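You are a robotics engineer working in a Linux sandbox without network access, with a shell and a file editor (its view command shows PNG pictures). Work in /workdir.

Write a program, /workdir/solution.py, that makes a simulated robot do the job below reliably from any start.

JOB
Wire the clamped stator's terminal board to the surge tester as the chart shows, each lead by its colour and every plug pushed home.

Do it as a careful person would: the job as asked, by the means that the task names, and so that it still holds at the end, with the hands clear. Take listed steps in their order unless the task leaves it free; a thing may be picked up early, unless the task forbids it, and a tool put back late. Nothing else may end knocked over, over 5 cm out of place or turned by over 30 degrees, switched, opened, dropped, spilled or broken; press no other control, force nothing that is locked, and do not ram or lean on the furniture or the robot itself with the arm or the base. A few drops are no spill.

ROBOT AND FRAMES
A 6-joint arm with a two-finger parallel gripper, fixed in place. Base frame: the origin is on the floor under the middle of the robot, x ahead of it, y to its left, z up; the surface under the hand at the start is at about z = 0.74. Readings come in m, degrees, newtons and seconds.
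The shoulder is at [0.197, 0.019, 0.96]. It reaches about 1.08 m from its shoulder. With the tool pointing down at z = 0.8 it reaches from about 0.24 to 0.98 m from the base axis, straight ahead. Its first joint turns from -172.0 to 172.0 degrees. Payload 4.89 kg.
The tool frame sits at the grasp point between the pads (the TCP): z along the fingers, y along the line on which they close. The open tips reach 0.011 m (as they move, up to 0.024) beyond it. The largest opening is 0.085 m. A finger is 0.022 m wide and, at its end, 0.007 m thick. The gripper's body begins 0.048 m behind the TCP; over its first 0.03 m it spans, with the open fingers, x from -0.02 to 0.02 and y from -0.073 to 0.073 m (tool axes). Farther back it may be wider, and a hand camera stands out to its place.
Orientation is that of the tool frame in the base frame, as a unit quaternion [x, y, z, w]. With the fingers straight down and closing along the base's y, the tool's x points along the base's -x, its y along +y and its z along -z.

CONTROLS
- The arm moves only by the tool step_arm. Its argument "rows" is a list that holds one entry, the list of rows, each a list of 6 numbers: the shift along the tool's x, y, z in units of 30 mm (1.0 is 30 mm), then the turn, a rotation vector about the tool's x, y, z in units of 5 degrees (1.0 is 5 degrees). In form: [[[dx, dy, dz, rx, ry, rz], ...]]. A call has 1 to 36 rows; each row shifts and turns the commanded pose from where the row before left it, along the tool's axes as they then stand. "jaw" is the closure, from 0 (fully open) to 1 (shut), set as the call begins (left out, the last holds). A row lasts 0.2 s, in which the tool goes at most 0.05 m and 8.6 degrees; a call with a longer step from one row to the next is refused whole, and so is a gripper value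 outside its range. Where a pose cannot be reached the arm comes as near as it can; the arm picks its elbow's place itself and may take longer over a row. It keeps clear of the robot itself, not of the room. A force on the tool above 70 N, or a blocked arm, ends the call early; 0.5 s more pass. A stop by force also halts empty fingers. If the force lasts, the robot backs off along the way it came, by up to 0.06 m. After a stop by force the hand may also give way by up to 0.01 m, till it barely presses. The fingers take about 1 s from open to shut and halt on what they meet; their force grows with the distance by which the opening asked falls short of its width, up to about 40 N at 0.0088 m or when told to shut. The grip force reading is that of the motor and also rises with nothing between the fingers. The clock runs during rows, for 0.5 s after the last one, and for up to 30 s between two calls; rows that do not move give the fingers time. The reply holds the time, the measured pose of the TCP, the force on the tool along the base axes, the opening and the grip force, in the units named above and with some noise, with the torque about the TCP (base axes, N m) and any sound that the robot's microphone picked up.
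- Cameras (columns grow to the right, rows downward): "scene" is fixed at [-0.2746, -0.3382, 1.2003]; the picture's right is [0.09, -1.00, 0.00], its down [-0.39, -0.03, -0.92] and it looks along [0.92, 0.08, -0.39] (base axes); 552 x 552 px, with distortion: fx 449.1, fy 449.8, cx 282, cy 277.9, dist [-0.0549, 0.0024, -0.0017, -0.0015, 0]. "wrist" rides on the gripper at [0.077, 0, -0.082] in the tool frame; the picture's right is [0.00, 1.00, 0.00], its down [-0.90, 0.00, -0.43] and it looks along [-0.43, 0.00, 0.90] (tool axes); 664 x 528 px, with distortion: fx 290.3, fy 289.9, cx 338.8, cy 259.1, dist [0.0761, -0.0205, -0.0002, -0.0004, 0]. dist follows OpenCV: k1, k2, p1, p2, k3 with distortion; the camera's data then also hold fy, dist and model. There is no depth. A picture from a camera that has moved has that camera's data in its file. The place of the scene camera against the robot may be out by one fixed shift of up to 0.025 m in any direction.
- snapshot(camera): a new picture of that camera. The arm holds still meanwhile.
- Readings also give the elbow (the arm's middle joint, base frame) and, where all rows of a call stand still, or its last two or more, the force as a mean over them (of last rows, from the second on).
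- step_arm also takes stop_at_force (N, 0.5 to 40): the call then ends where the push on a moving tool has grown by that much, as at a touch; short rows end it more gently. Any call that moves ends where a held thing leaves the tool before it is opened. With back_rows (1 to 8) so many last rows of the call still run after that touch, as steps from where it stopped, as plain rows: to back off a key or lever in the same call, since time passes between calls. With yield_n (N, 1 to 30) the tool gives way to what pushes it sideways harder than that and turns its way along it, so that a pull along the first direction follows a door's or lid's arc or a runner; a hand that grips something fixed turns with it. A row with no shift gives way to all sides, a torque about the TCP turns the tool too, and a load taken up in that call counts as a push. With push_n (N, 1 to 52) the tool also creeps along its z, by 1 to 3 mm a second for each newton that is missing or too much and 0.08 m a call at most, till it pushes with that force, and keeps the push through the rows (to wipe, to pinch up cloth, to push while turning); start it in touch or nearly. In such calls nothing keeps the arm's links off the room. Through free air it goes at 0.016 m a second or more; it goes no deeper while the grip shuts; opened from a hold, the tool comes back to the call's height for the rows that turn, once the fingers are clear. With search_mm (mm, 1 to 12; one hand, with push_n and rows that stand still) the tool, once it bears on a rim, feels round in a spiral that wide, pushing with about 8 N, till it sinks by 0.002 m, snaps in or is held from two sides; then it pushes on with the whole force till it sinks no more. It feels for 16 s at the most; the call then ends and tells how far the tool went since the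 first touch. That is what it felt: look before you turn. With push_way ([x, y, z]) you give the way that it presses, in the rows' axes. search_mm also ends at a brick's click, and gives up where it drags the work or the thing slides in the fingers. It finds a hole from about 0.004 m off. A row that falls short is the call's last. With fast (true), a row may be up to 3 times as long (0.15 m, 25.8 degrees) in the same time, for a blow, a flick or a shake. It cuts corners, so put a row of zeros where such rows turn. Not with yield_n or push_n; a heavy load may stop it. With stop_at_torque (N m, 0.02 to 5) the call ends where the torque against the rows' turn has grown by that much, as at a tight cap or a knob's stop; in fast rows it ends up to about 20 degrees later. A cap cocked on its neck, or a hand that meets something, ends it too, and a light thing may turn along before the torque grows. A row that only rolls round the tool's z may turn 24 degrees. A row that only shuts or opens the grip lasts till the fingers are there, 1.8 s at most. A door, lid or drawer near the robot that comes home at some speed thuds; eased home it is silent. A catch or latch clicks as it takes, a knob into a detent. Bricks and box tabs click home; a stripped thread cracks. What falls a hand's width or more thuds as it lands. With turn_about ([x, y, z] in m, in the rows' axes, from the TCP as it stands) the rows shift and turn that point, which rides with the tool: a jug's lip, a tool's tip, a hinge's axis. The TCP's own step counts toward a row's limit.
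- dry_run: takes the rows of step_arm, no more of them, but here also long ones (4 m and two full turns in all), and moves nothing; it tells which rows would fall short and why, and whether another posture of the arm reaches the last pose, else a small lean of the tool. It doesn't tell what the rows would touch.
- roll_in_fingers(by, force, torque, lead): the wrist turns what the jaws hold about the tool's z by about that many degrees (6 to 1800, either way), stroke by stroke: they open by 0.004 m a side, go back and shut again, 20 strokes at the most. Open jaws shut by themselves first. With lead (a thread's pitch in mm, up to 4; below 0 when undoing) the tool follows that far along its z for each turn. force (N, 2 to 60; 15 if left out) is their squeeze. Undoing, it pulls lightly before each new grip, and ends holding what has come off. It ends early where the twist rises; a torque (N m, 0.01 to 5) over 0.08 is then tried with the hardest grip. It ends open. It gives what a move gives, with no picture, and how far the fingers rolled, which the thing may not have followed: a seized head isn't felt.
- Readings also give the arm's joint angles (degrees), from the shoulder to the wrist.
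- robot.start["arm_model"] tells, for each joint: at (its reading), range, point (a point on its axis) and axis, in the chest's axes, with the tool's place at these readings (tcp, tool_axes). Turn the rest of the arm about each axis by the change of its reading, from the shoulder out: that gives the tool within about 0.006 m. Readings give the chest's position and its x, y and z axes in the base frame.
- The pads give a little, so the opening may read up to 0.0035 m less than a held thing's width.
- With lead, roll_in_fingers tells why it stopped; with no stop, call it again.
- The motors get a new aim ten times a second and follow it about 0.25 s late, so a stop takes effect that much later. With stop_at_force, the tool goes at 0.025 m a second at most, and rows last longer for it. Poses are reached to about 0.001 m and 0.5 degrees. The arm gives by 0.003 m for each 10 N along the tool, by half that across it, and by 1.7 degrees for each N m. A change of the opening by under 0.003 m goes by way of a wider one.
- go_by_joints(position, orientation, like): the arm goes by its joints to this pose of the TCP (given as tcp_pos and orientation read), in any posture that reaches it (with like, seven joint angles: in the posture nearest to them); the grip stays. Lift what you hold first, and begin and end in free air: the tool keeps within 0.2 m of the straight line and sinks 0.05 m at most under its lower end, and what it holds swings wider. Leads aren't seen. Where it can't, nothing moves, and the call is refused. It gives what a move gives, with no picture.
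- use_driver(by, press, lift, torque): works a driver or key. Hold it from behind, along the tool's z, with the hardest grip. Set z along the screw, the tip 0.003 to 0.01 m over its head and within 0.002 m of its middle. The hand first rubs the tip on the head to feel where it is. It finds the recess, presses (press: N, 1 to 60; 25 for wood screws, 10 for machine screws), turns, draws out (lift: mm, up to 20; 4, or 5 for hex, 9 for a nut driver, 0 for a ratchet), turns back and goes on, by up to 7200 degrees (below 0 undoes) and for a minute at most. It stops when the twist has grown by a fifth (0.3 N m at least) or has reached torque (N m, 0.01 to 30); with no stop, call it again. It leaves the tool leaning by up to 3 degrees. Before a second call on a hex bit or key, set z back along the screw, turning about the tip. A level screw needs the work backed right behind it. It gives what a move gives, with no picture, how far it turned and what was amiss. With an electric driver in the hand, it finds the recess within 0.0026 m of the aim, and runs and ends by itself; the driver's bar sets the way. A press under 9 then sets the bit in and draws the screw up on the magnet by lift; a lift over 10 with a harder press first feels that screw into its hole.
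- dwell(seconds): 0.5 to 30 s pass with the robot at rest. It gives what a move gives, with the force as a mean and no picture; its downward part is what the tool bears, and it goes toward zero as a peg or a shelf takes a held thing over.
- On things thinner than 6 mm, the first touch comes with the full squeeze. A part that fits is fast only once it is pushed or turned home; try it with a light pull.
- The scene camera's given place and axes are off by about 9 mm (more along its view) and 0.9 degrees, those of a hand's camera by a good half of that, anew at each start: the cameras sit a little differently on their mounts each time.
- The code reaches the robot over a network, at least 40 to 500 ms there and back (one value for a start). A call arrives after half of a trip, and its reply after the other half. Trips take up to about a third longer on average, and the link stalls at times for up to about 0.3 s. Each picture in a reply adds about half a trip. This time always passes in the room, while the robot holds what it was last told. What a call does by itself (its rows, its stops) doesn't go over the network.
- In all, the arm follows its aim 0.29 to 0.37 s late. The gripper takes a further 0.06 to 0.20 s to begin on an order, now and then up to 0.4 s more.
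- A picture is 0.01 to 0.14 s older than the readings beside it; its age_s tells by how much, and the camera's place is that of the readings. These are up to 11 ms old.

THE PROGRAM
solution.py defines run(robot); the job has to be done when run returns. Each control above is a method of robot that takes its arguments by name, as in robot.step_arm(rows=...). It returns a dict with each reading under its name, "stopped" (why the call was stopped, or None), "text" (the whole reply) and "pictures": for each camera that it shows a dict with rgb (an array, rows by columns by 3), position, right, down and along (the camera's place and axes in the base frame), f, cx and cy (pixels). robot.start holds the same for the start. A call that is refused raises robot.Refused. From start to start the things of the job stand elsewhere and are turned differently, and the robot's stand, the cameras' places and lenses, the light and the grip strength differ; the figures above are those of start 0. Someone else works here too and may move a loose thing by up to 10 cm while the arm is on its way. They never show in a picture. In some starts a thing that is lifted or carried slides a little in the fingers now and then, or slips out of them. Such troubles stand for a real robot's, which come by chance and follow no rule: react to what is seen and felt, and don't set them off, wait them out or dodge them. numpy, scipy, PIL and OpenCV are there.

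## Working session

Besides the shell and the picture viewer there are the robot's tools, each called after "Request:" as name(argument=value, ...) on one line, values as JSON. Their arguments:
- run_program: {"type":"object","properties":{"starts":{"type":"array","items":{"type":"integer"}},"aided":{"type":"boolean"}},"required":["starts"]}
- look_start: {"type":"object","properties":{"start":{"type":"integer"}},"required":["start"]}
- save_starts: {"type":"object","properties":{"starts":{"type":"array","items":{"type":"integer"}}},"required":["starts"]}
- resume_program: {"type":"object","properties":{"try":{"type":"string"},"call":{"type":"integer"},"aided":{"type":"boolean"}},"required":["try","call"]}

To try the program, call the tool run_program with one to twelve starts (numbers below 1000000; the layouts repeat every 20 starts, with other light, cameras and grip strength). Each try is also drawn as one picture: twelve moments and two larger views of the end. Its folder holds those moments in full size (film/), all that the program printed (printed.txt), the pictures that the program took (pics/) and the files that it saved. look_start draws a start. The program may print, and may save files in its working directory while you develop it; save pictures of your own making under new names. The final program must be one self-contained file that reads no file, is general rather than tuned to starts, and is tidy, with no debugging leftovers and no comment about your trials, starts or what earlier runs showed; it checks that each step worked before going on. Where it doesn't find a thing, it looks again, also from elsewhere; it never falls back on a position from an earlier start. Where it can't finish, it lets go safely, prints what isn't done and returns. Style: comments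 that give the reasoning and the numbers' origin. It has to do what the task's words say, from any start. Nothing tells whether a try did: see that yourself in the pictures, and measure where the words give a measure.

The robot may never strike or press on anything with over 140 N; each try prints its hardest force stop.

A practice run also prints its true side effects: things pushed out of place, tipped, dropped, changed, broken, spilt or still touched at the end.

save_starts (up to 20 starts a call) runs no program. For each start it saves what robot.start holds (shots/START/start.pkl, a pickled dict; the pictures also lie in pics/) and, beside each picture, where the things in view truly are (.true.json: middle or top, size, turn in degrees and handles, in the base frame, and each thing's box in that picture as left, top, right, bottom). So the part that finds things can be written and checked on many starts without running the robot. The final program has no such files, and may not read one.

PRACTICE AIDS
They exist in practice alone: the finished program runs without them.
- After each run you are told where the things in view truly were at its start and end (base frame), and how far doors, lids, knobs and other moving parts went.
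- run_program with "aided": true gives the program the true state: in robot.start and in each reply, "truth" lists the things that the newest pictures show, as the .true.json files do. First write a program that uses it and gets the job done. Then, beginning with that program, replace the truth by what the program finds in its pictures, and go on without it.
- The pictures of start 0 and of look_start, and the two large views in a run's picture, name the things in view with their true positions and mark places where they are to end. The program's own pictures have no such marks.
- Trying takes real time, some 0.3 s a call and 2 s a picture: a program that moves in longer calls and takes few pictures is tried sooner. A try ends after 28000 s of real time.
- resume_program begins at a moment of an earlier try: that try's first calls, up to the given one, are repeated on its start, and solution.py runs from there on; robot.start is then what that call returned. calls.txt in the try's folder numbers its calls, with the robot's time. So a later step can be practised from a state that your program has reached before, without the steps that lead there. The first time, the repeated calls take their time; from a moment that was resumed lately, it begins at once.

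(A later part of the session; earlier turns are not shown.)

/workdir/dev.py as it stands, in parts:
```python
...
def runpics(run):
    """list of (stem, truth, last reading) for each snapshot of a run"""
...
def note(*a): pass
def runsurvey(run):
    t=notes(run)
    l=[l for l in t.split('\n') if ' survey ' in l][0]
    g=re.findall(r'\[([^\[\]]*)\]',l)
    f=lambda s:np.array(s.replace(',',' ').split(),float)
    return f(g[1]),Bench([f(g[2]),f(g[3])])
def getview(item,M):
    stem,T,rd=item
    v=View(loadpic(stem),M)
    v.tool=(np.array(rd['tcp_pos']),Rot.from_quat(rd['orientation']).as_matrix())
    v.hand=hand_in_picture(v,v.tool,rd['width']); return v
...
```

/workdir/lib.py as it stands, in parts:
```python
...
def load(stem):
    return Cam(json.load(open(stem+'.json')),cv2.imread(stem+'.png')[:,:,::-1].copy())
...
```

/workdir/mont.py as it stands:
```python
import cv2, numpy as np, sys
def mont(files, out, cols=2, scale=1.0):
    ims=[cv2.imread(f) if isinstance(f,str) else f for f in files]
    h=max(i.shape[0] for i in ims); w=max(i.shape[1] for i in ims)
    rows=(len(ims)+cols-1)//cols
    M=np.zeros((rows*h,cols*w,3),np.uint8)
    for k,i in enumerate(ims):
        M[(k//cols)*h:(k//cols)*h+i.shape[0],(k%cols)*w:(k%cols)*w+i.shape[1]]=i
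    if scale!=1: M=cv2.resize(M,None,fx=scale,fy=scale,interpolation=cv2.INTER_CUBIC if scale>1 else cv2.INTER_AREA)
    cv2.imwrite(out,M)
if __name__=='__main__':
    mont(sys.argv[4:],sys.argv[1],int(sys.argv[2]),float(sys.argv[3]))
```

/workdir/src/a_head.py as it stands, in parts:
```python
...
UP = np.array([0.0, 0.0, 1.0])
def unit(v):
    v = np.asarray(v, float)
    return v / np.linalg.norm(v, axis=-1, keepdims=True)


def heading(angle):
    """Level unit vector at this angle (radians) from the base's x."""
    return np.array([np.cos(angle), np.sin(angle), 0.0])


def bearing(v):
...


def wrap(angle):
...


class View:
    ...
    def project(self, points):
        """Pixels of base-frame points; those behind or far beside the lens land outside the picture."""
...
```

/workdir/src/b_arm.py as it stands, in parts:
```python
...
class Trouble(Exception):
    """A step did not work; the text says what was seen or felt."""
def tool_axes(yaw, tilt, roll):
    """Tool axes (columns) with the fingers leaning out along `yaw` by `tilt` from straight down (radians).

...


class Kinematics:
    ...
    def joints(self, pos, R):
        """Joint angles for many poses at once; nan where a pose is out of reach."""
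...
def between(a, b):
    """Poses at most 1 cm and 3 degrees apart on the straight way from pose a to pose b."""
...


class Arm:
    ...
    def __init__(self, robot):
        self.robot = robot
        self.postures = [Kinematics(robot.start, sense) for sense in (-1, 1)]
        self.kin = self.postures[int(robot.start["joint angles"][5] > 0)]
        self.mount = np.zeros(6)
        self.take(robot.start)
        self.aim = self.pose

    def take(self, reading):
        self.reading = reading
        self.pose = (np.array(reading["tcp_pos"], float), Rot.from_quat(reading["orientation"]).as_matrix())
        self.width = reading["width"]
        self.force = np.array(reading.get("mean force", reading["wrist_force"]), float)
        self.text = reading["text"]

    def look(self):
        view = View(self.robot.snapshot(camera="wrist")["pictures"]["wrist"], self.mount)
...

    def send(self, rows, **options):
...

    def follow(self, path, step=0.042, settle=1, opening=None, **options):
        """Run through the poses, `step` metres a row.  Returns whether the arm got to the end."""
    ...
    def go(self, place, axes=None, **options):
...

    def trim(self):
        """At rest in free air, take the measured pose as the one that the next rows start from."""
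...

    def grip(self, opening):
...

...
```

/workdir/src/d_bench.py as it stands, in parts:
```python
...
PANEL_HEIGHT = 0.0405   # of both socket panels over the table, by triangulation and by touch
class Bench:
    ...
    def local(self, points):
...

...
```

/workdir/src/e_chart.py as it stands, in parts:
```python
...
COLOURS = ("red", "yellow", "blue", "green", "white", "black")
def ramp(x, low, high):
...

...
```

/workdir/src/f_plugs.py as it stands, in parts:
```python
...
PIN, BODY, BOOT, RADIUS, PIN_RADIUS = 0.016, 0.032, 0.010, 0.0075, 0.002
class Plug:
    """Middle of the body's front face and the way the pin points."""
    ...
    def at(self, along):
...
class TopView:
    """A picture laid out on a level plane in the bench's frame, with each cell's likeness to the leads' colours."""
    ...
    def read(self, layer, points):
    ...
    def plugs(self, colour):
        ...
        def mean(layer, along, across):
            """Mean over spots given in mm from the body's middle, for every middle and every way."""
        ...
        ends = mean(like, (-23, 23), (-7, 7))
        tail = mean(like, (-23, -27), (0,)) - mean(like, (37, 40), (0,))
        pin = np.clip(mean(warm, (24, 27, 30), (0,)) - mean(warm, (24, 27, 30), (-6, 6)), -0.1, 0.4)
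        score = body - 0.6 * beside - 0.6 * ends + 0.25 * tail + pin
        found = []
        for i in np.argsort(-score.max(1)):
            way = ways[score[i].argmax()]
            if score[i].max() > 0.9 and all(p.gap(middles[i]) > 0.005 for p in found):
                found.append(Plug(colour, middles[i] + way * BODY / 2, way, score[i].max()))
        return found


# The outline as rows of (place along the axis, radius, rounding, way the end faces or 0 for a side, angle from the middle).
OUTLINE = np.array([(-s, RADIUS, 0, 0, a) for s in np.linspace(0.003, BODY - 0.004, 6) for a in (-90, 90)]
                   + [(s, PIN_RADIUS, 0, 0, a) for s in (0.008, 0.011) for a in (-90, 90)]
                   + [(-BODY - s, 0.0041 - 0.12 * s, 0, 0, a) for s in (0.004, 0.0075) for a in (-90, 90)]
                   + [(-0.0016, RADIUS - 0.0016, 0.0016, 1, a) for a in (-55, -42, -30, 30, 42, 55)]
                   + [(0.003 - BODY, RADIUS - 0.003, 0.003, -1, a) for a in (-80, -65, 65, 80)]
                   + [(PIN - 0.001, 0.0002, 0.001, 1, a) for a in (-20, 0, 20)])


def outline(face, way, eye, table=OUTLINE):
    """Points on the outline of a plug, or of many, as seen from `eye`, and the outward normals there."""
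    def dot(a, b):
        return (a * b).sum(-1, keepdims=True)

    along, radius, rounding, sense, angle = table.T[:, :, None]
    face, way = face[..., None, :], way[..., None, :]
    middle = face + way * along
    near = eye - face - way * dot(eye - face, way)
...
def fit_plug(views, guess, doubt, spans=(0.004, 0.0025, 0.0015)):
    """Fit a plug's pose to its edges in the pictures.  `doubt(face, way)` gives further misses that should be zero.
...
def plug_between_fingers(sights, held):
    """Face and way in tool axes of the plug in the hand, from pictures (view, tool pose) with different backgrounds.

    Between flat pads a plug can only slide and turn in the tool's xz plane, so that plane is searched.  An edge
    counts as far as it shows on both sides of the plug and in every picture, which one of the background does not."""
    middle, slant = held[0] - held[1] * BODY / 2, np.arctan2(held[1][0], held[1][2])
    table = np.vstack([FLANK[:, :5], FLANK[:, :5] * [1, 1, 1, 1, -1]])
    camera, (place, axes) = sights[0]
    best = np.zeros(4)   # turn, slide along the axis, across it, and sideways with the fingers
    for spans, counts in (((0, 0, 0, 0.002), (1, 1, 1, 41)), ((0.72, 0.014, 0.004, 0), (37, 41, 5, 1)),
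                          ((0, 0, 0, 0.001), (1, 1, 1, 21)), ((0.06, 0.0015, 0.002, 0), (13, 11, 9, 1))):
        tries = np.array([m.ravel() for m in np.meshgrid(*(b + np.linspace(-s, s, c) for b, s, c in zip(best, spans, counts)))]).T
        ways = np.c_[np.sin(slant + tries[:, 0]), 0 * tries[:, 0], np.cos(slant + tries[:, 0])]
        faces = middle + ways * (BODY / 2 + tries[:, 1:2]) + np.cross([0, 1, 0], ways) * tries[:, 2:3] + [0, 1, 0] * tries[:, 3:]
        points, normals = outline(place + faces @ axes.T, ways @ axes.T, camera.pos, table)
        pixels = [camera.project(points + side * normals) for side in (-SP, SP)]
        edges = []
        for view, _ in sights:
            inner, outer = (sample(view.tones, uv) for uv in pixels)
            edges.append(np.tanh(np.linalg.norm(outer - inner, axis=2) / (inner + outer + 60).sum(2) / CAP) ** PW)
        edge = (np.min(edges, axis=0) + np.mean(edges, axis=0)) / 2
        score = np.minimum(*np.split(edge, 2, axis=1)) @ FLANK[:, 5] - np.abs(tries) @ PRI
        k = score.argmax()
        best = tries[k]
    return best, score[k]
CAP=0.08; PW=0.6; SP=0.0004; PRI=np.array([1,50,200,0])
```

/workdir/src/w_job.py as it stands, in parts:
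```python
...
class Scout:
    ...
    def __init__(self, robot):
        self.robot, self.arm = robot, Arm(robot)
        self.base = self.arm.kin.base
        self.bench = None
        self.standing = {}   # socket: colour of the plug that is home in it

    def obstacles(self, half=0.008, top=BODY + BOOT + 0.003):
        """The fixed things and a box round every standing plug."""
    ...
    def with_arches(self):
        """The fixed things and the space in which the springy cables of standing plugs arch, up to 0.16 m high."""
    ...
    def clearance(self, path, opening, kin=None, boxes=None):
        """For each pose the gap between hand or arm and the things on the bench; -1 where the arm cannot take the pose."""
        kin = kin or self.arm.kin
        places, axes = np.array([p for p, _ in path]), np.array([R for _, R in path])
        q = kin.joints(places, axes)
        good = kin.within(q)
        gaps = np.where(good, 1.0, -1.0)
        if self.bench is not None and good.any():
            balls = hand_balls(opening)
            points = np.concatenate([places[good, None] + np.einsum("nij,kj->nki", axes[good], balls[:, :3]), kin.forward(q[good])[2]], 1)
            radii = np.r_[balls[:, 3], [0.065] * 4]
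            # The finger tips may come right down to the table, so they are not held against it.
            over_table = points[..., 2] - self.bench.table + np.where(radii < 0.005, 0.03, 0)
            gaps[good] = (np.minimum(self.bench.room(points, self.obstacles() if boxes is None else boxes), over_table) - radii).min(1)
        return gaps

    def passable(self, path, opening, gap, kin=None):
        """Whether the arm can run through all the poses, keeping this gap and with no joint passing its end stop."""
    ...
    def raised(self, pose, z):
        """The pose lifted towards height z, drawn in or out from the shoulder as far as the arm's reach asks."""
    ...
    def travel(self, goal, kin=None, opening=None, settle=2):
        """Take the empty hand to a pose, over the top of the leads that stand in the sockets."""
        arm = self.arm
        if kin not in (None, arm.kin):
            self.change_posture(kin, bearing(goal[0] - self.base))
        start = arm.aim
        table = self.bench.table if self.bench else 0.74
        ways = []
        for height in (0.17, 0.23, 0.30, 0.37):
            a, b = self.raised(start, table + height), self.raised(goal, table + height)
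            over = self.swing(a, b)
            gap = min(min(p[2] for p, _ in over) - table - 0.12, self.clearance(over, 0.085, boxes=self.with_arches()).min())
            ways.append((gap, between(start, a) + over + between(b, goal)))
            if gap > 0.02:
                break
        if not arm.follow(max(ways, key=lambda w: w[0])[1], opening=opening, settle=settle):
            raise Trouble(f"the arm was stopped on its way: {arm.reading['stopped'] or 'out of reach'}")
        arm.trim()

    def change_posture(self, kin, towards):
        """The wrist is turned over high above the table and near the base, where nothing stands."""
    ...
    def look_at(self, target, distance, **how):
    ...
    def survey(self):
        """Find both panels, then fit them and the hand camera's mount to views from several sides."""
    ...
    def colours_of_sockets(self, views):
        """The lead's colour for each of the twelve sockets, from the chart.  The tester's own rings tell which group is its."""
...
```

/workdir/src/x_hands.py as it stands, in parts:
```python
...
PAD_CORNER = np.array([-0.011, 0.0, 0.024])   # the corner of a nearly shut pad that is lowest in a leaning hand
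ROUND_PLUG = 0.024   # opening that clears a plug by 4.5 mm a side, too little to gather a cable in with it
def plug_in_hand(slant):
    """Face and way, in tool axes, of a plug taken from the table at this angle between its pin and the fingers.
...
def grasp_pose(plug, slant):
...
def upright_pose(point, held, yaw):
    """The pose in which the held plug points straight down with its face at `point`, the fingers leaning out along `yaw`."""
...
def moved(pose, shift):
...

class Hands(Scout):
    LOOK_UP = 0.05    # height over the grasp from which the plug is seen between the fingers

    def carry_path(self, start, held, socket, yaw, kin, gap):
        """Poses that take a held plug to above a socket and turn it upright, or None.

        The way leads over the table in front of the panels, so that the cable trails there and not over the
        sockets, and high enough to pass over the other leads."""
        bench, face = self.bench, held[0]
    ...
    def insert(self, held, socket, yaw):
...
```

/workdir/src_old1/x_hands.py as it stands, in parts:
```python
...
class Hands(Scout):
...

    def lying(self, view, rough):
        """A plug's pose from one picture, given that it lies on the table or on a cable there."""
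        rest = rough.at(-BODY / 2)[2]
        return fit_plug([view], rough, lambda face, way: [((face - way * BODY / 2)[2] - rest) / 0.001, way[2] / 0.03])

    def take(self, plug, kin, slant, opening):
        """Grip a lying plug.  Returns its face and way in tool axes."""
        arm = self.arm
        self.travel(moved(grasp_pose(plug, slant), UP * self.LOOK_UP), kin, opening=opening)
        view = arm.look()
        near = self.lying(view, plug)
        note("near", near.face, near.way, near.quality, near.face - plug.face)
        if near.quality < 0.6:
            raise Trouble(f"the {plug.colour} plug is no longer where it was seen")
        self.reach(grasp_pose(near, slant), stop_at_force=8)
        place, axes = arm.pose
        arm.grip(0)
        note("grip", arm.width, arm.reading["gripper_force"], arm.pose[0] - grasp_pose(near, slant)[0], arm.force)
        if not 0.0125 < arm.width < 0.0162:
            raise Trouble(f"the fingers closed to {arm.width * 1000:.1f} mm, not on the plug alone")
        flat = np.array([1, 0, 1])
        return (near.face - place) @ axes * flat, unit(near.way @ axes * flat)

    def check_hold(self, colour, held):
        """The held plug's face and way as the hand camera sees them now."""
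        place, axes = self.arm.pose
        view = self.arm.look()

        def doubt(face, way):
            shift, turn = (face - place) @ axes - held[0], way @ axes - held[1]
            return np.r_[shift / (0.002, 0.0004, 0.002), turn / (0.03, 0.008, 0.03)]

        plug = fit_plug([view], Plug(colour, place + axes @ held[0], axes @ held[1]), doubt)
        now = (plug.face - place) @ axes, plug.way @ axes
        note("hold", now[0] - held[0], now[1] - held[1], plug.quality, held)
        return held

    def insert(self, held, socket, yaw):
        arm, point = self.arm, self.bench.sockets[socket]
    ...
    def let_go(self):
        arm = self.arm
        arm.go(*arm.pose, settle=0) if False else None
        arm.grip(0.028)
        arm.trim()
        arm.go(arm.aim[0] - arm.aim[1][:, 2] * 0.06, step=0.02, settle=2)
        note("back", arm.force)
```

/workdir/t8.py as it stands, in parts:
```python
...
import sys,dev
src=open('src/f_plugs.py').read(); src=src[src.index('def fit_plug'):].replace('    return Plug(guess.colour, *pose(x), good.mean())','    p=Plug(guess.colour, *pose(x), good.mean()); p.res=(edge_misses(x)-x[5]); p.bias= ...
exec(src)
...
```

```bash
cd /workdir && python3 - <<'E'
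p='src/f_plugs.py'; s=open(p).read()
s=s.replace("for side in (-SP, SP)]","for side in (-0.0004, 0.0004)]").replace(".sum(2) / CAP) ** PW)",".sum(2) / 0.07) ** 0.7)")
s=s.replace("np.abs(tries) @ PRI","np.abs(tries) @ (2, 50, 200, 0)")
s=s[:s.index("    return best, score[k]")]+"    return faces[k], ways[k]\n"
s=s.replace('''                found.append(Plug(colour, middles[i] + way * BODY / 2, way, score[i].max()))
        return found
''','''                found.append(Plug(colour, middles[i] + way * BODY / 2, way, score[i].max()))
        return found

    def trace(self, plug):
        """Points 6 mm apart along the cable from a plug's boot on, as far as its colour can be followed."""
        like = np.ascontiguousarray(self.like[..., COLOURS.index(plug.colour)])
        points, angle, blind = [np.r_[plug.at(-BODY - BOOT)[:2], self.bench.table + self.height]], bearing(-plug.way), 0
        turns = np.linspace(-0.6, 0.6, 13)
        while len(points) < 45 and blind < 4:
            ways = np.array([heading(angle + t) for t in turns])
            ahead = self.read(like, points[-1] + ways[:, None] * np.array([0.003, 0.006, 0.009, 0.012])[:, None]).mean(1)
            k = (ahead - 0.2 * np.abs(turns)).argmax()
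            blind = blind + 1 if ahead[k] < 0.15 else 0
            angle += turns[k]
            points.append(points[-1] + 0.006 * heading(angle))
        return np.array(points[:len(points) - blind])

    def clutter(self, points):
        """How much each place looks like some lead."""
        return self.read(self.like.max(2), points)
''')
open(p,'w').write(s)

p='src/w_job.py'; s=open(p).read()
s=s.replace("radii = np.r_[balls[:, 3], [0.065] * 4]","radii = np.r_[balls[:, 3], 0.065, 0.08, 0.075, 0.065]   # the hand, then the forearm and the wrist's housings")
s=s.replace("""        self.standing = {}   # socket: colour of the plug that is home in it
""","""        self.standing = {}    # socket: colour of the plug that is home in it
        self.last_seen = {}   # colour: where a loose plug of it was seen last
""")
s+='''
    def lying(self, view, rough):
        """A plug's pose from one picture.  Its height is taken as known, since shadows spoil a guess from its size."""
        rest = rough.at(-BODY / 2)[2]
        return fit_plug([view], rough, lambda face, way: [((face - way * BODY / 2)[2] - rest) / 0.0004, (way[2] - rough.way[2]) / 0.02])

    def overview(self, target, distance=0.37, turn=0.0):
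        """Look down at the table.  Returns the view, the plugs that lie there and the places of things that may be plugs."""
        view = self.look_at(target, distance, yaw=self.bench.yaw + turn)
        top = TopView(view, self.bench, RADIUS, target, 0.33)
        plugs, doubtful = [], []
        for colour in COLOURS:
            for rough in top.plugs(colour)[:3] if list(self.standing.values()).count(colour) < 2 else []:
                plug = self.lying(view, rough)
                if plug.quality > 0.75 and plug.quality + rough.quality > 1.85:
                    plugs.append(plug)
                    self.last_seen[colour] = plug.face
                elif rough.quality > 1.1:
                    doubtful.append(rough)
        return view, plugs, doubtful

    def find(self, colour):
        """A view that shows a loose plug of this colour, and all the plugs in that view."""
        bench = self.bench
        hint = bench.local(self.last_seen.get(colour, bench.origin))
        places = [(0.05, 0.33), (0.05, -0.33), (-0.1, 0.2), (-0.1, -0.2), (-0.1, 0.45), (-0.1, -0.45)]
        places.sort(key=lambda p: np.hypot(p[0] - hint[0], p[1] - hint[1]))
        looks = [(bench.at(*p), 0.37, 0.0) for p in places] + [(bench.at(*p), 0.3, -0.6 * np.sign(p[1])) for p in places]
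        closer = 3
        while looks:
            view, plugs, doubtful = self.overview(*looks.pop(0))
            if any(p.colour == colour for p in plugs):
                return view, plugs
            for rough in [p for p in doubtful if p.colour == colour][:min(closer, 1)]:
                closer -= 1
                looks.insert(0, (rough.at(-BODY / 2), 0.25, 0.0))
        raise Trouble(f"no loose {colour} plug was found")
'''
open(p,'w').write(s)

p='src/b_arm.py'; s=open(p).read()
s=s.replace('''        self.text = reading["text"]
''','''        self.text = reading["text"]
        self.heard += str(reading.get("heard", ""))
''').replace('''        self.mount = np.zeros(6)
''','''        self.mount = np.zeros(6)
        self.heard = ""
''')
open(p,'w').write(s)

p='src/x_hands.py'; s=open(p).read()
s=s[:s.index("class Hands(Scout):")]
s+='''def finger_points(pose, opening):
    """Points in the middle of both fingers' ends, which are 3.5 mm thick to either side."""
    return pose[0] + np.array([(x, s * (opening / 2 + 0.0035), z) for s in (-1, 1) for x in (-0.009, 0, 0.009)
                               for z in (0.021, 0.012, 0.003)]) @ pose[1].T


def fingers_fit(pose, opening, others):
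    return all(other.gap(finger_points(pose, opening)).min() > 0.0045 for other in others)


class Hands(Scout):
    """Takes plugs from the table and puts them into sockets."""

    LOOK_UP = 0.05    # height over the grasp from which the plug is seen between the fingers

    def carry_path(self, start, held, socket, yaw, kin, gap):
        """Poses that take a held plug to above a socket and turn it upright, or None.

        The way leads over the table in front of the panels, so that the cable trails there and not over the
        sockets, and high enough to pass over the other leads."""
        bench, face = self.bench, held[0]
        a = Rot.from_matrix(start[1]).as_euler("ZYZ")
        here = bench.local(start[0] + start[1] @ face)
        for high in (0.18, 0.155, 0.13) if len(self.standing) > 1 else (0.13,):
            goal = upright_pose(bench.sockets[socket] + UP * (high - PANEL_HEIGHT), held, yaw)
            b, there = Rot.from_matrix(goal[1]).as_euler("ZYZ"), bench.local(goal[0] + goal[1] @ face)
            roll = np.sign((kin.joints(*goal) - kin.joints(*start))[0, 5])
            if np.isnan(roll):
                continue
            turn = np.array([wrap(b[0] - a[0]), b[1] - a[1], roll * ((roll * (b[2] - a[2])) % (2 * np.pi))])
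            for lane, rise in ((-0.10, 0.06), (-0.10, 0.12), (-0.13, 0.06), (-0.05, 0.12)):
                corners = np.array([here, (*here[:2], max(rise, here[2])), (min(lane, here[0]), np.clip(here[1], -0.25, 0.25), high),
                                    (lane, there[1], high), there])
                marks = np.r_[0, np.cumsum(np.linalg.norm(np.diff(corners, axis=0), axis=1) + 1e-6)]
                along = np.linspace(0, marks[-1], 70)
                points = bench.origin + np.array([np.interp(along, marks, c) for c in corners.T]).T @ bench.frame
                for begin, end in ((0.15, 0.85), (0.4, 1.0), (0.0, 0.5), (0.65, 1.0)):
                    share = ramp((along - marks[1]) / (marks[-1] - marks[1]), begin, end)
                    axes = Rot.from_euler("ZYZ", a + share[:, None] * turn).as_matrix()
                    path = list(zip(points - axes @ face, axes))
                    if self.passable(path, 0.015, gap, kin):
                        return path
        return None

    def insertion_yaws(self, held, socket, kin):
        """The directions of the fingers with which a plug so held can go into the socket, with their gaps to other leads."""
        yaws = self.bench.yaw + np.radians(np.arange(-90, 91, 10))
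        home = [upright_pose(self.bench.sockets[socket] - UP * 0.002, held, yaw) for yaw in yaws]
        good = self.clearance(home, ROUND_PLUG, kin) > 0.001
        for shift in (lambda axes: UP * 0.09, lambda axes: axes[:, 2] * -0.07):
            good &= self.clearance([moved(pose, shift(pose[1])) for pose in home], ROUND_PLUG, kin) > 0
        # A standing plug's cable arches up to 7 cm over the panel.
        return yaws[good], self.clearance(home, ROUND_PLUG, kin, self.obstacles(0.02, 0.07))[good]

    def plan(self, plug, others, socket):
        """The best way to take this plug and put it in: (cost, posture, slant, yaw at the socket), or None."""
        bench = self.bench
        mate = [s for s, colour in self.standing.items() if colour == plug.colour]
        side = np.sign(((bench.sockets[mate[0]] if mate else plug.face) - bench.sockets[socket]) @ bench.left)
        options = []
        for kin in self.arm.postures:
            for slant in np.radians([30, 35, 40, 45]):
                grasp, held = grasp_pose(plug, slant), plug_in_hand(slant)
                if (self.clearance([grasp, moved(grasp, UP * self.LOOK_UP)], ROUND_PLUG, kin).min() < 0.003
                        or not fingers_fit(grasp, ROUND_PLUG, others)):
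                    continue
                for yaw, gap in zip(*self.insertion_yaws(held, socket, kin)):
                    roll = np.sign((kin.joints(*upright_pose(bench.sockets[socket], held, yaw)) - kin.joints(*grasp))[0, 5])
                    # The cable ends up on the side to which the hand rolls; a hand turned that way lets it fall to the front.
                    cost = (abs(yaw - bench.yaw - roll * 0.9) + 0.8 * (roll != side) + 3 * abs(slant - np.radians(32))
                            + 25 * max(-gap, 0) + 0.4 * (kin is not self.arm.kin) + 0.3 * (kin.sense > 0))
                    options.append((cost, kin, slant, yaw))
        for cost, kin, slant, yaw in sorted(options, key=lambda o: o[0])[:20]:
            if self.carry_path(grasp_pose(plug, slant), plug_in_hand(slant), socket, yaw, kin, 0.002):
                return cost, kin, slant, yaw
        return None

    def reach(self, goal, **options):
        """Go to a pose in two legs; the second makes up for what the joints' friction left over in the first."""
        arm = self.arm
        short = moved(goal, unit(arm.aim[0] - goal[0]) * 0.012)
        if not arm.go(*short, step=0.02, settle=2, **options):
            return False
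        return arm.go(goal[0] + short[0] - arm.pose[0], goal[1], step=0.004, settle=2, **options)

    def grip_plug(self, plug, kin, pose_for):
        """Look at a lying plug once more from just above and close the fingers on it.  Returns the plug as gripped."""
        arm = self.arm
        self.travel(moved(pose_for(plug), UP * self.LOOK_UP), kin, opening=ROUND_PLUG)
        near = self.lying(arm.look(), plug)
        note("near", near.quality, (near.face - plug.face) * 1000, near.way[2])
        if near.quality < 0.6:
            raise Trouble(f"the {plug.colour} plug is not where it was seen")
        pose = pose_for(near)
        if self.clearance([pose], ROUND_PLUG)[0] < 0:
            raise Trouble(f"there is no room for the hand at the {plug.colour} plug")
        self.reach(pose, stop_at_force=7)
        # A finger that stands on a cable stays 4 mm high, which still gives a grip.
        if arm.pose[0][2] - pose[0][2] > 0.005:
            raise Trouble(f"the fingers did not get down beside the {plug.colour} plug")
        arm.grip(0)
        arm.trim()
        note("grip", arm.width, (arm.pose[0] - pose[0]) * 1000, arm.force)
        if not 0.0125 < arm.width < 0.0162:
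            raise Trouble(f"the fingers closed to {arm.width * 1000:.1f} mm, not on the {plug.colour} plug alone")
        return near

    def carry(self, path, **options):
        if not self.arm.follow(path, **{"step": 0.03, "settle": 2, **options}) or self.arm.width < 0.0125:
            raise Trouble("the plug slipped out of the fingers" if self.arm.width < 0.0125 else "the hand was stopped on its way")

    def connect(self, plug, socket, kin, slant, yaw):
        """Take a plug to its socket and push it home.  If it will not go in, it is laid back on the table."""
        arm = self.arm
        plug = self.grip_plug(plug, kin, lambda p: grasp_pose(p, slant))
        place, axes = arm.pose
        held = (plug.face - place) @ axes * [1, 0, 1], unit(plug.way @ axes * [1, 0, 1])
        path = self.carry_path(arm.aim, held, socket, yaw, kin, -0.004)
        if not path:
            raise Trouble(f"there is no way from here to the socket for the {plug.colour} plug")
        try:
            self.carry(path)
            self.seat(held, socket, yaw, path[-1])
        except Trouble:
            if arm.width > 0.0125:
                self.lay_back(path)
            raise
        self.standing[socket] = plug.colour
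        self.withdraw()

    def lay_back(self, path):
        """Take the held plug back along the way it came and lower it till it touches."""
        arm = self.arm
        k = np.argmin([np.linalg.norm((p - arm.pose[0])[:2]) + 0.1 * np.linalg.norm(R - arm.pose[1]) for p, R in path])
        arm.go(np.r_[arm.aim[0][:2], path[k][0][2]], step=0.02, settle=0)
        back = between(arm.aim, path[k]) + [pose for pose in path[k::-1] if pose[0][2] > path[0][0][2] + 0.03]
        arm.follow(back, step=0.03)
        arm.go(*path[0], step=0.004, stop_at_force=3)

    def measure_hold(self, held):
        """The plug's place in the fingers, seen against two backgrounds."""
        arm = self.arm
        sights = [(arm.look(), arm.pose)]
        self.carry([moved(arm.aim, -0.015 * UP - 0.02 * self.bench.away)])
        sights.append((arm.look(), arm.pose))
        face, way = plug_between_fingers(sights, held)
        turn = np.arctan2(way[0], way[2]) - np.arctan2(held[1][0], held[1][2])
        shift = face - way * BODY / 2 - held[0] + held[1] * BODY / 2
        note("held", *held, np.degrees(turn), shift * 1000)
        # The pictures tell the turn to 3 degrees and the slide to 1 mm; within that, the grasp itself tells more.
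        if abs(turn) < np.radians(5) and np.linalg.norm(shift[::2]) < 0.003:
            return np.array([held[0][0], face[1], held[0][2]]), held[1]
        return face, way

    def seat(self, held, socket, yaw, above):
        """Push the held plug home, until it snaps."""
        arm, point = self.arm, self.bench.sockets[socket]
        tried = []
        for _ in range(3):
            held = self.measure_hold(held)
            yaws = [y for y in self.insertion_yaws(held, socket, arm.kin)[0] if all(abs(y - t) > 0.3 for t in tried)
                    and self.passable(between(arm.aim, upright_pose(point + UP * 0.09, held, y)), 0.015, 0)]
            if not yaws or not 0.25 < held[1][0] < 0.75:
                raise Trouble("the plug has slid in the fingers")
            yaw = min(yaws, key=lambda y: abs(y - yaw))
            high = (arm.aim[0] + arm.aim[1] @ held[0] - point)[2]
            self.carry(between(arm.aim, upright_pose(point + UP * high, held, yaw)), settle=0)
            home = upright_pose(point, held, yaw)
            if not arm.go(*moved(home, UP * (PIN + 0.008)), step=0.02, settle=2, stop_at_force=9):
                tried.append(yaw)
            else:
                for stroke in range(7):
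                    outcome = self.push_in(home)
                    if outcome == "home":
                        return
                    if outcome == "missed":
                        break
                    self.rake(home, stroke)
            arm.trim()
            self.carry([moved(arm.aim, UP * 0.03)], step=0.01, settle=0)
            self.carry([moved(arm.aim, UP * (above[0][2] - arm.aim[0][2]))])
        raise Trouble("the plug did not go into its socket")

    def push_in(self, home):
        """From just above a socket: "home", "missed", or "pinched" if the pin is in and the plug stops short unsnapped."""
        arm = self.arm

        def height():
            return (arm.pose[0] - home[0])[2]

        off = (arm.aim[0] - arm.pose[0]) * [1, 1, 0]   # what the joints' friction has left over
        arm.heard = ""
        arm.go(*moved(home, off + UP * 0.005), step=0.003, settle=2, stop_at_force=6)
        note("in", (arm.pose[0] - home[0]) * 1000, arm.force)
        if height() > 0.009:
            # The mouth takes the pin from 1.5 mm off; from farther it has to be felt for.
            arm.send([np.zeros(6)] * 2, push_n=8, search_mm=7, push_way=(-UP @ home[1]).tolist())
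            arm.trim()
            note("felt", (arm.pose[0] - home[0]) * 1000, arm.force)
            if height() > 0.009 or arm.width < 0.0125:
                return "missed"
        # The detent takes some 12 N and the arm gives 3 mm for 10 N; from about 22 N on the plug slides in the fingers.
        for depth in (0.0065, 0.009, 0.0115):
            arm.go(np.r_[arm.aim[0][:2], home[0][2] - depth], step=0.002, settle=3)
            note("home", (arm.pose[0] - home[0]) * 1000, arm.force, arm.heard)
            if arm.force[2] > (12 if "snap" in arm.heard else 21) or arm.reading["stopped"]:
                break
        return "home" if "snap" in arm.heard else "pinched"

    def rake(self, home, stroke):
        """Draw the pin out and use it to push aside a cable that has got under the plug."""
        arm, bench = self.arm, self.bench
        # The plug's face has stopped on a 4 mm cable, so this much higher the pin's tip is 1 mm over the panel.
        centre = (np.r_[home[0][:2], arm.pose[0][2] + 0.0142], home[1])
        arm.go(np.r_[arm.aim[0][:2], centre[0][2] + 0.002], step=0.004, settle=2)
        note("rake", stroke, arm.force)
        arm.look()
        angles = bench.yaw + np.arange(16) * np.pi / 8
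        steps = np.arange(0.003, 0.064, 0.003)
        body = home[0] - UP * 0.002 + 0 * steps[0]
        free = [np.argmax(np.r_[self.clearance([moved(centre, heading(a) * s) for s in steps], 0.015) < 0.003, True]) * 0.003 for a in angles]

        def spot(angle, distance, up=0.0):
            room = np.interp(angle, angles, free, period=2 * np.pi)
            return moved(centre, heading(angle) * min(distance, room) + UP * up)

        if stroke in (0, 2, 5):
            reach = 0.02 + 0.012 * stroke
            path = [spot(2 * np.pi * t, reach * min(t, 1)) for t in np.linspace(0, 2, 97)]
        else:
            angle = bench.yaw + {1: np.pi, 3: 0, 4: np.pi / 2, 6: -np.pi / 2}[stroke]
            path = [spot(0, 0, 0.02), spot(angle + np.pi, 0.016, 0.02), spot(angle + np.pi, 0.016), spot(angle, 0.06)]
        arm.follow(path + [centre], step=0.008, settle=2, stop_at_force=8)
        if np.linalg.norm(arm.aim[0] - centre[0]) > 0.001:
            arm.go(*moved(arm.aim, UP * 0.003), step=0.004, settle=0)
            arm.go(*moved(centre, UP * 0.003), step=0.004, settle=2)
        arm.look()

    def withdraw(self):
        """Open, and leave along the fingers and then upward.  A pull of 9 N on a cable would draw its plug."""
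        arm = self.arm
        arm.trim()
        arm.go(*arm.aim, settle=0)
        arm.grip(ROUND_PLUG)
        arm.trim()
        free = arm.go(arm.aim[0] - arm.aim[1][:, 2] * 0.06, step=0.02, stop_at_force=4)
        for turn in (0, 0.5 * np.pi, -0.5 * np.pi, np.pi, 0, None):
            if free and arm.follow(between(arm.aim, self.raised(arm.aim, self.bench.table + 0.23)), stop_at_force=4):
                return
            note("hooked", arm.force, self.bench.local(arm.pose[0]))
            arm.look()
            if turn is None:
                raise Trouble("the hand is caught in a cable")
            # Give the cable slack and step out from under it.
            aside = moved(arm.aim, heading(bearing(arm.aim[1][:, 2]) + turn) * 0.04 - UP * 0.01)
            if self.passable(between(arm.aim, aside), ROUND_PLUG, 0.002):
                arm.go(*aside, stop_at_force=3)
            free = True
'''
s=s.replace("        body = home[0] - UP * 0.002 + 0 * steps[0]\n","")
s=s.replace("""        arm.trim()
        arm.go(*arm.aim, settle=0)
        arm.grip(ROUND_PLUG)""","""        arm.go(*arm.pose, settle=0)
        arm.grip(ROUND_PLUG)""")
open(p,'w').write(s)
E
grep -n '"heard"' runs/011_start12/log.jsonl | head -2 | grep -o '"heard": [^,]*,'
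```

```text
"heard": "snap",
"heard": "pop",
```

```bash
cd /workdir && cat > src/y_shift.py <<'E'

# ---------------------------------------------------------------- moving a plug that lies awkwardly

LEAD = 0.45           # length of a cable
ROUND_CABLE = 0.016   # opening that clears a cable by 6 mm a side


def steep_pose(point, yaw, tilt, depth):
    """Fingers astride something that runs through `point` along `yaw`, their lowest corner `depth` below it."""
    lowest = PAD_CORNER[2] * np.cos(tilt) - PAD_CORNER[0] * abs(np.sin(tilt))
    return point - heading(yaw) * 0.02 * np.sin(tilt) + UP * (lowest - depth), tool_axes(yaw, tilt, np.pi)


def turned(pose, about, angle, shift):
    """The pose turned about the upright through a point, then shifted."""
    turn = Rot.from_rotvec(UP * angle).as_matrix()
    return about + turn @ (pose[0] - about) + shift, turn @ pose[1]


def trail(nodes, shifts):
    """Where a chain's last two nodes end up when its first is drawn along each of the shifts."""
    lengths = np.linalg.norm(np.diff(nodes, axis=0), axis=1)
    chains = np.repeat(nodes[None], len(shifts), axis=0)
    for _ in range(40):
        chains[:, 0] += shifts / 40
        for k, length in enumerate(lengths):
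            chains[:, k + 1] = chains[:, k] + length * unit(chains[:, k + 1] - chains[:, k])
    return chains[:, -2], chains[:, -1]


class Shifter(Hands):
    """Brings a plug that the leaning hand cannot take to where it can, with fingers that stand steeply."""

    def handiness(self, faces, yaws, others):
        """For plugs that would lie so: 1 if they and slightly different ones can be taken, less if only some can."""
        bench = self.bench
        ways = np.c_[np.cos(yaws), np.sin(yaws), 0 * yaws]
        u, v, _ = bench.local(faces - ways * BODY / 2).T
        free = (u > -0.16) & (np.abs(v) < 0.52) & (np.minimum(bench.room(faces + ways * PIN), bench.room(faces - ways * BODY)) > 0.012)
        for other in others:
            free &= other.gap(faces - ways * BODY / 2) > 0.03
        slant, share = np.radians(35), np.zeros(len(faces))
        for swivel in (-0.25, 0, 0.25) if free.any() else ():
            axes = Rot.from_euler("ZYZ", [(yaw + swivel, np.pi / 2 + slant, np.pi) for yaw in yaws[free]]).as_matrix()
            poses = list(zip(faces[free] - axes @ plug_in_hand(slant)[0], axes))
            share[free] += np.max([(self.clearance(poses, 0.045, kin) > 0.004) * (0.9 if kin.sense > 0 else 1) for kin in self.arm.postures], 0) / 3
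        return share

    def steep_grips(self, point, way, depth, opening, others, swivels=(0,)):
        """Ways to stand the fingers astride a plug or a cable, as (cost, posture, turn from `way`, tilt)."""
        grips = []
        for kin in self.arm.postures:
            tries = [(back + swivel, tilt) for back in (0, np.pi) for swivel in swivels for tilt in np.radians([-15, 0, 15, 30, 45])]
            poses = [steep_pose(point, bearing(way) + turn, tilt, depth) for turn, tilt in tries]
            gaps = np.minimum(*(self.clearance([moved(pose, UP * up) for pose in poses], opening, kin) for up in (0.003, self.LOOK_UP)))
            grips += [(abs(tilt - 0.2) + 2 * abs(np.sin(turn)) + 0.4 * (kin is not self.arm.kin), kin, turn, tilt)
                      for (turn, tilt), pose, gap in zip(tries, poses, gaps) if gap > 0.002 and fingers_fit(pose, opening, others)]
        return sorted(grips, key=lambda grip: grip[0])

    def slack(self, colour, points, spent=0.0):
        """How much cable is left over between points and the lead's standing plug, whose cable first has to come down."""
        mates = [s for s, c in self.standing.items() if c == colour]
        return LEAD - spent - 0.13 - np.linalg.norm((points - self.bench.sockets[mates[0]])[..., :2], axis=-1) if mates else 1 + 0 * points[..., 0]

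    def move_plug(self, plug, others, top):
        """Take a plug by its body and lay it in a handy place.  Returns whether there was a way to."""
        bench, arm, middle = self.bench, self.arm, plug.at(-BODY / 2)
        grips = self.steep_grips(middle, plug.way, 0.0065, ROUND_PLUG, others)
        if not grips:
            return False
        u, v, turn = (m.ravel() for m in np.meshgrid(np.arange(-0.12, 0.15, 0.03), np.arange(-0.48, 0.49, 0.03), np.arange(-1.2, 1.21, 0.3)))
        places, yaws = bench.origin + np.c_[u, v, 0 * u + RADIUS] @ bench.frame, bench.yaw + turn
        ways = np.c_[np.cos(yaws), np.sin(yaws), 0 * yaws]
        far = np.linalg.norm(places - middle, axis=1)
        clutter = np.max([top.clutter(places + ways * a + np.cross(UP, ways) * b) for a in (-0.015, 0, 0.015) for b in (-0.015, 0, 0.015)], 0)
        # A plug that is pushed ahead has its cable bunched behind it, which would turn it back.
        cost = 5 * far + 0.7 * np.abs(wrap(yaws - bearing(plug.way))) + 0.5 * clutter + 0.3 * np.abs(turn)
        order = np.flatnonzero((far > 0.025) & (far < 0.4) & (self.slack(plug.colour, places) > 0))
        order = order[np.argsort(cost[order])][:900]
        handy = self.handiness(places[order] + ways[order] * BODY / 2, yaws[order], others)
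        order = order[np.argsort(cost[order] + 3 * (1 - handy))][:min(40, np.sum(handy > 0.5))]

        def way_to(k, pose):
            end = turned(pose, middle, wrap(yaws[k] - bearing(plug.way)), places[k] - middle)
            for height in (0.03, 0.08, 0.14, 0.18):
                a, b = (moved(p, UP * max(bench.table + height + RADIUS - z, 0.015)) for p, z in ((pose, middle[2]), (end, places[k, 2])))
                path = between(moved(pose, UP * 0.004), a) + between(a, b) + between(b, moved(end, UP * 0.01))
                if self.passable(path, 0.03, 0.002, kin) and self.clearance(between(a, b), 0.03, kin, self.with_arches()).min() > (-0.05 if height < 0.18 else -1):
                    return path, end
            return None

        for k in order:
            for _, kin, turn, tilt in grips[:8]:
                def pose_for(p):
                    return steep_pose(p.at(-BODY / 2), bearing(p.way) + turn, tilt, 0.0065)

                way = way_to(k, pose_for(plug))
                if way:
                    note("move", bench.local(middle), bench.local(places[k]), np.degrees(wrap(yaws[k] - bearing(plug.way))), kin.sense, turn, tilt)
                    self.grip_plug(plug, kin, pose_for)
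                    self.carry(way[0], step=0.02)
                    arm.go(*way[1], step=0.004, stop_at_force=3)
                    self.let_go()
                    self.last_seen[plug.colour] = places[k]
                    return True
        return False

    def draw_cable(self, plug, others, top):
        """Take a plug's cable and draw the plug along the table.  Returns whether there was a way to."""
        bench, line = self.bench, top.trace(plug)
        angles, lengths = (m.ravel() for m in np.meshgrid(np.arange(-1.75, 1.76, 0.25), (0.05, 0.08, 0.12, 0.16, 0.21)))
        options, last = [], -9
        for i in range(4, min(len(line) - 2, 40)):
            way = unit(line[i - 2] - line[i + 2])
            beside = np.array([line[i] + way * a + np.cross(UP, way) * b for a in (-0.01, 0, 0.01) for b in (-0.014, -0.01, -0.007, 0.007, 0.01, 0.014)])
            if i < last + 4 or top.clutter(beside).max() > 0.5 or bench.local(line[i])[0] < -0.2:
                continue
            grips = self.steep_grips(line[i], way, 0.001, ROUND_CABLE, others + [plug], (0, -0.4, 0.4))
            if not grips:
                continue
            last = i
            shifts = np.array([heading(bearing(-way) + a) * d for a, d in zip(angles, lengths)])
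            boot, middle = trail(np.vstack([line[i:2:-5], line[0], np.r_[plug.at(-BODY / 2)[:2], line[0, 2]]]), shifts)
            ways = unit(middle - boot)
            handy = self.handiness(middle + ways * BODY / 2 + UP * 0.0055, np.arctan2(ways[:, 1], ways[:, 0]), others)
            slack = self.slack(plug.colour, line[i] + shifts, 0.006 * i)
            good = (bench.local(line[i] + shifts)[:, 0] > -0.19) & (slack > min(0, self.slack(plug.colour, line[i], 0.006 * i)))
            good &= (handy > 0.25) & (np.linalg.norm(middle - plug.at(-BODY / 2), axis=1) > 0.025)
            options += [(grips[0][0] + 0.02 * i + 3 * lengths[k] + 0.3 * abs(angles[k]) + 3 * (1 - handy[k]), i, way, grips, shifts[k], angles[k], middle[k])
                        for k in np.flatnonzero(good)]
        for _, i, way, grips, shift, angle, middle in sorted(options, key=lambda o: o[0])[:60]:
            for _, kin, turn, tilt in grips[:4]:
                pose = steep_pose(line[i], bearing(way) + turn, tilt, 0.001)
                # The hand turns with the cable, so that no kink is left to spring back.
                for share in (1, 0.5, 0):
                    end = turned(pose, line[i], share * np.clip(angle, -1, 1), shift + UP * 0.008)
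                    if self.passable(between(moved(pose, UP * 0.008), end), ROUND_CABLE, 0.003, kin):
                        note("draw", i, len(line), bench.local(line[i]), shift @ bench.frame.T, bench.local(middle), kin.sense, turn, tilt)
                        self.grip_cable(plug.colour, line[i], way, kin, pose)
                        self.arm.go(*moved(self.arm.aim, UP * 0.008), settle=0)
                        self.arm.go(*end, step=0.02, stop_at_force=5)
                        self.let_go()
                        self.last_seen[plug.colour] = middle
                        return True
        return False

    def grip_cable(self, colour, point, way, kin, pose):
        """Look at a cable once more from just above, set the fingers down astride it and close them."""
        arm = self.arm
        self.travel(moved(pose, UP * self.LOOK_UP), kin, opening=0.04)
        top = TopView(arm.look(), self.bench, 0.002, point, 0.06)
        offsets, side = np.arange(-0.012, 0.0121, 0.001), np.cross(UP, way)
        like = top.read(top.like[..., COLOURS.index(colour)], point + offsets[:, None, None] * side + np.linspace(-0.008, 0.008, 9)[:, None] * way)
        like = np.convolve(like.mean(1), np.ones(3) / 3, "same") - 10 * np.abs(offsets)
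        note("cable", like.max(), offsets[like.argmax()])
        if like.max() < 0.2:
            raise Trouble(f"the {colour} cable is not where it was seen")
        pose = moved(pose, side * offsets[like.argmax()])
        arm.go(*moved(pose, UP * 0.012), step=0.02, opening=ROUND_CABLE, stop_at_force=6)
        arm.go(*moved(pose, -UP * 0.003), step=0.003, stop_at_force=3)
        arm.go(*moved(arm.pose, UP * 0.001), settle=0)
        arm.grip(0)
        arm.trim()
        note("pinch", arm.width, (arm.pose[0] - pose[0]) * 1000, arm.force)
        if not 0.0006 < arm.width < 0.0055:
            raise Trouble(f"the fingers closed to {arm.width * 1000:.1f} mm, not on the {colour} cable alone")

    def let_go(self):
        arm = self.arm
        arm.grip(ROUND_PLUG)
        arm.trim()
        arm.go(*self.raised(arm.aim, arm.aim[0][2] + 0.05), step=0.02, settle=0)

    def shift(self, plugs, others, view, by_cable):
        """Move one of a lead's loose plugs.  Holding the plug itself is the surer way, unless that has just failed."""
        ways = [self.move_plug, self.draw_cable]
        for way in ways[::-1] if by_cable else ways:
            for plug in sorted(plugs, key=lambda p: np.linalg.norm(p.face - self.base)):
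                if way(plug, [p for p in plugs + others if p is not plug], TopView(view, self.bench, 0.002, plug.face, 0.33)):
                    return
        raise Trouble(f"the {plugs[0].colour} plug lies where the hand cannot get at it")
E
cat > src/z_run.py <<'E'

# ---------------------------------------------------------------- the job

class Job(Shifter):

    def wire(self, socket, colour):
        """Get a plug of this colour home in this socket; after any trouble, start again from looking for it."""
        failures = 0
        for _ in range(12):
            try:
                view, plugs = self.find(colour)
                own, others = ([p for p in plugs if (p.colour == colour) == same] for same in (True, False))
                plans = [(self.plan(p, [o for o in plugs if o is not p], socket), p) for p in own]
                plans = [(*plan, p) for plan, p in plans if plan]
                note("==", colour, socket, len(own), len(plans), failures)
                if plans and failures % 3 < 2:
                    _, kin, slant, yaw, plug = min(plans, key=lambda plan: plan[0])
                    note("plan", _, kin.sense, np.degrees(slant), np.degrees(yaw - self.bench.yaw), self.bench.local(plug.face))
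                    self.connect(plug, socket, kin, slant, yaw)
                    return True
                failures += bool(plans)
                self.shift(own, others, view, failures % 2 == 1)
            except Trouble as trouble:
                print(f"{colour} lead: {trouble}")
                note("trouble", trouble)
                self.let_go()
                failures += 1
                if socket in self.standing:
                    return True
        return False

    def do(self):
        bench_views = self.survey()
        bench = self.bench
        wanted = self.colours_of_sockets(bench_views)
        for v in (0.33, -0.33):
            self.overview(bench.at(0.05, v))
        # The nearest lead comes first, and its nearer socket, so that no cable is drawn across a lead that still lies there.
        for colour in sorted(COLOURS, key=lambda c: abs(bench.local(self.last_seen.get(c, bench.at(0, 1)))[1])):
            sockets = [s for s in range(12) if wanted[s] == colour]
            for socket in sorted(sockets, key=lambda s: np.linalg.norm(bench.sockets[s] - self.last_seen.get(colour, bench.origin))):
                self.wire(socket, colour)
            self.look_at(bench.at(-0.04, 0, 0.04), 0.33, yaw=bench.yaw, lean=0.3)
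        print("missing", [s for s in range(12) if s not in self.standing], self.arm.heard)


def run(robot):
    try:
        Job(robot).do()
    except Trouble as trouble:
        print(f"Not done: {trouble}")
E
cat > t15.py <<'E'
from dev import *
import pickle,time,sys
exec(open('src/z_run.py').read())
def note(*a): print(*[np.round(x,3) if isinstance(x,(float,np.floating,np.ndarray)) else x for x in a])
import dev; dev.note=note
class R: pass
class Stop(Exception): pass
def stop(*a,**k): raise Stop
ims=[]
for run,k,col,sv,st in (('010_start12',51,'white',.3,{3:'red',6:'red',4:'yellow',5:'blue',9:'black',10:'white',11:'green'}),('010_start12',52,'yellow',-.3,{3:'red',6:'red',4:'yellow',5:'blue',9:'black',10:'white',11:'green'}),('010_start4',16,'blue',.3,{}),('010_start4',16,'white',.3,{}),('010_start4',15,'black',-.3,{}),('010_start0',30,'yellow',-.3,{})):
    r=R(); r.start=pickle.load(open('shots/%s/start.pkl'%run.split('start')[1],'rb')); J=Job(r)
    M,b=runsurvey('runs/'+run); J.bench=b; J.standing=st; J.arm.kin=J.arm.postures[0]; v=getview(runpics('runs/'+run)[k-1],M)
    J.look_at=lambda *a,**k:v; J.grip_plug=J.grip_cable=stop
    t=time.time(); _,plugs,dbt=J.overview(b.at(0,sv)); print(col,[(p.colour,round(p.quality,2)) for p in plugs],[(p.colour) for p in dbt],round(time.time()-t,1))
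    im=v.rgb.copy(); top=TopView(v,b,0.002,b.at(0,sv),0.33)
    for p in plugs:
        for q in v.project(top.trace(p)): cv2.circle(im,tuple(q.round().astype(int)),1,(255,0,255),-1)
    ims.append(im[:,:,::-1])
    for bc in (False,True):
        t=time.time()
        try: J.shift([p for p in plugs if p.colour==col],[p for p in plugs if p.colour!=col],v,bc)
        except Stop: pass
        except Trouble as e: print(e)
        print('  t',round(time.time()-t,1))
mont(ims,'v/a.png',3,0.8)
E
python3 t15.py
```

```text
white [('blue', np.float64(0.85)), ('white', np.float64(0.76))] [] 1.2
the white plug lies where the hand cannot get at it
  t 1.1
the white plug lies where the hand cannot get at it
  t 1.0
yellow [('yellow', np.float64(1.0)), ('green', np.float64(1.0)), ('black', np.float64(1.0))] ['yellow', 'yellow', 'green', 'black'] 1.9
the yellow plug lies where the hand cannot get at it
  t 1.3
the yellow plug lies where the hand cannot get at it
  t 1.3
blue [('red', np.float64(1.0)), ('red', np.float64(1.0)), ('blue', np.float64(0.97)), ('blue', np.float64(1.0)), ('white', np.float64(1.0)), ('white', np.float64(0.97))] [] 1.8
draw 4 45 [0.02  0.208 0.002] [-0.119  0.018  0.   ] [-0.05   0.219  0.002] -1 0 0.524
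  t 1.7
draw 4 45 [0.02  0.208 0.002] [-0.119  0.018  0.   ] [-0.05   0.219  0.002] -1 0 0.524
  t 0.9
white [('red', np.float64(1.0)), ('red', np.float64(1.0)), ('blue', np.float64(0.97)), ('blue', np.float64(1.0)), ('white', np.float64(1.0)), ('white', np.float64(0.97))] [] 1.6
move [0.052 0.427 0.007] [0.06  0.39  0.007] 6.966 1 0 0.262
  t 0.6
draw 4 34 [0.002 0.42  0.002] [-0.049 -0.01   0.   ] [0.002 0.419 0.002] 1 0 0.262
  t 0.8
black [('yellow', np.float64(1.0)), ('yellow', np.float64(1.0)), ('black', np.float64(1.0)), ('black', np.float64(1.0))] ['green', 'green', 'black'] 1.9
move [ 0.044 -0.437  0.007] [ 0.03  -0.48   0.007] 2.048 -1 0 0.262
  t 0.7
draw 4 45 [-0.004 -0.422  0.002] [-0.048  0.015  0.   ] [-0.004 -0.422  0.002] -1 0 0.262
  t 1.0
yellow [('yellow', np.float64(1.0)), ('yellow', np.float64(1.0)), ('green', np.float64(1.0))] ['black', 'black', 'black'] 1.6
move [ 0.123 -0.265  0.007] [ 0.12  -0.3    0.007] 3.179 -1 0 0.262
  t 0.6
draw 22 45 [-0.03  -0.234  0.002] [-0.152 -0.05   0.   ] [-0.03  -0.247  0.002] -1 0 0.262
  t 1.0
```

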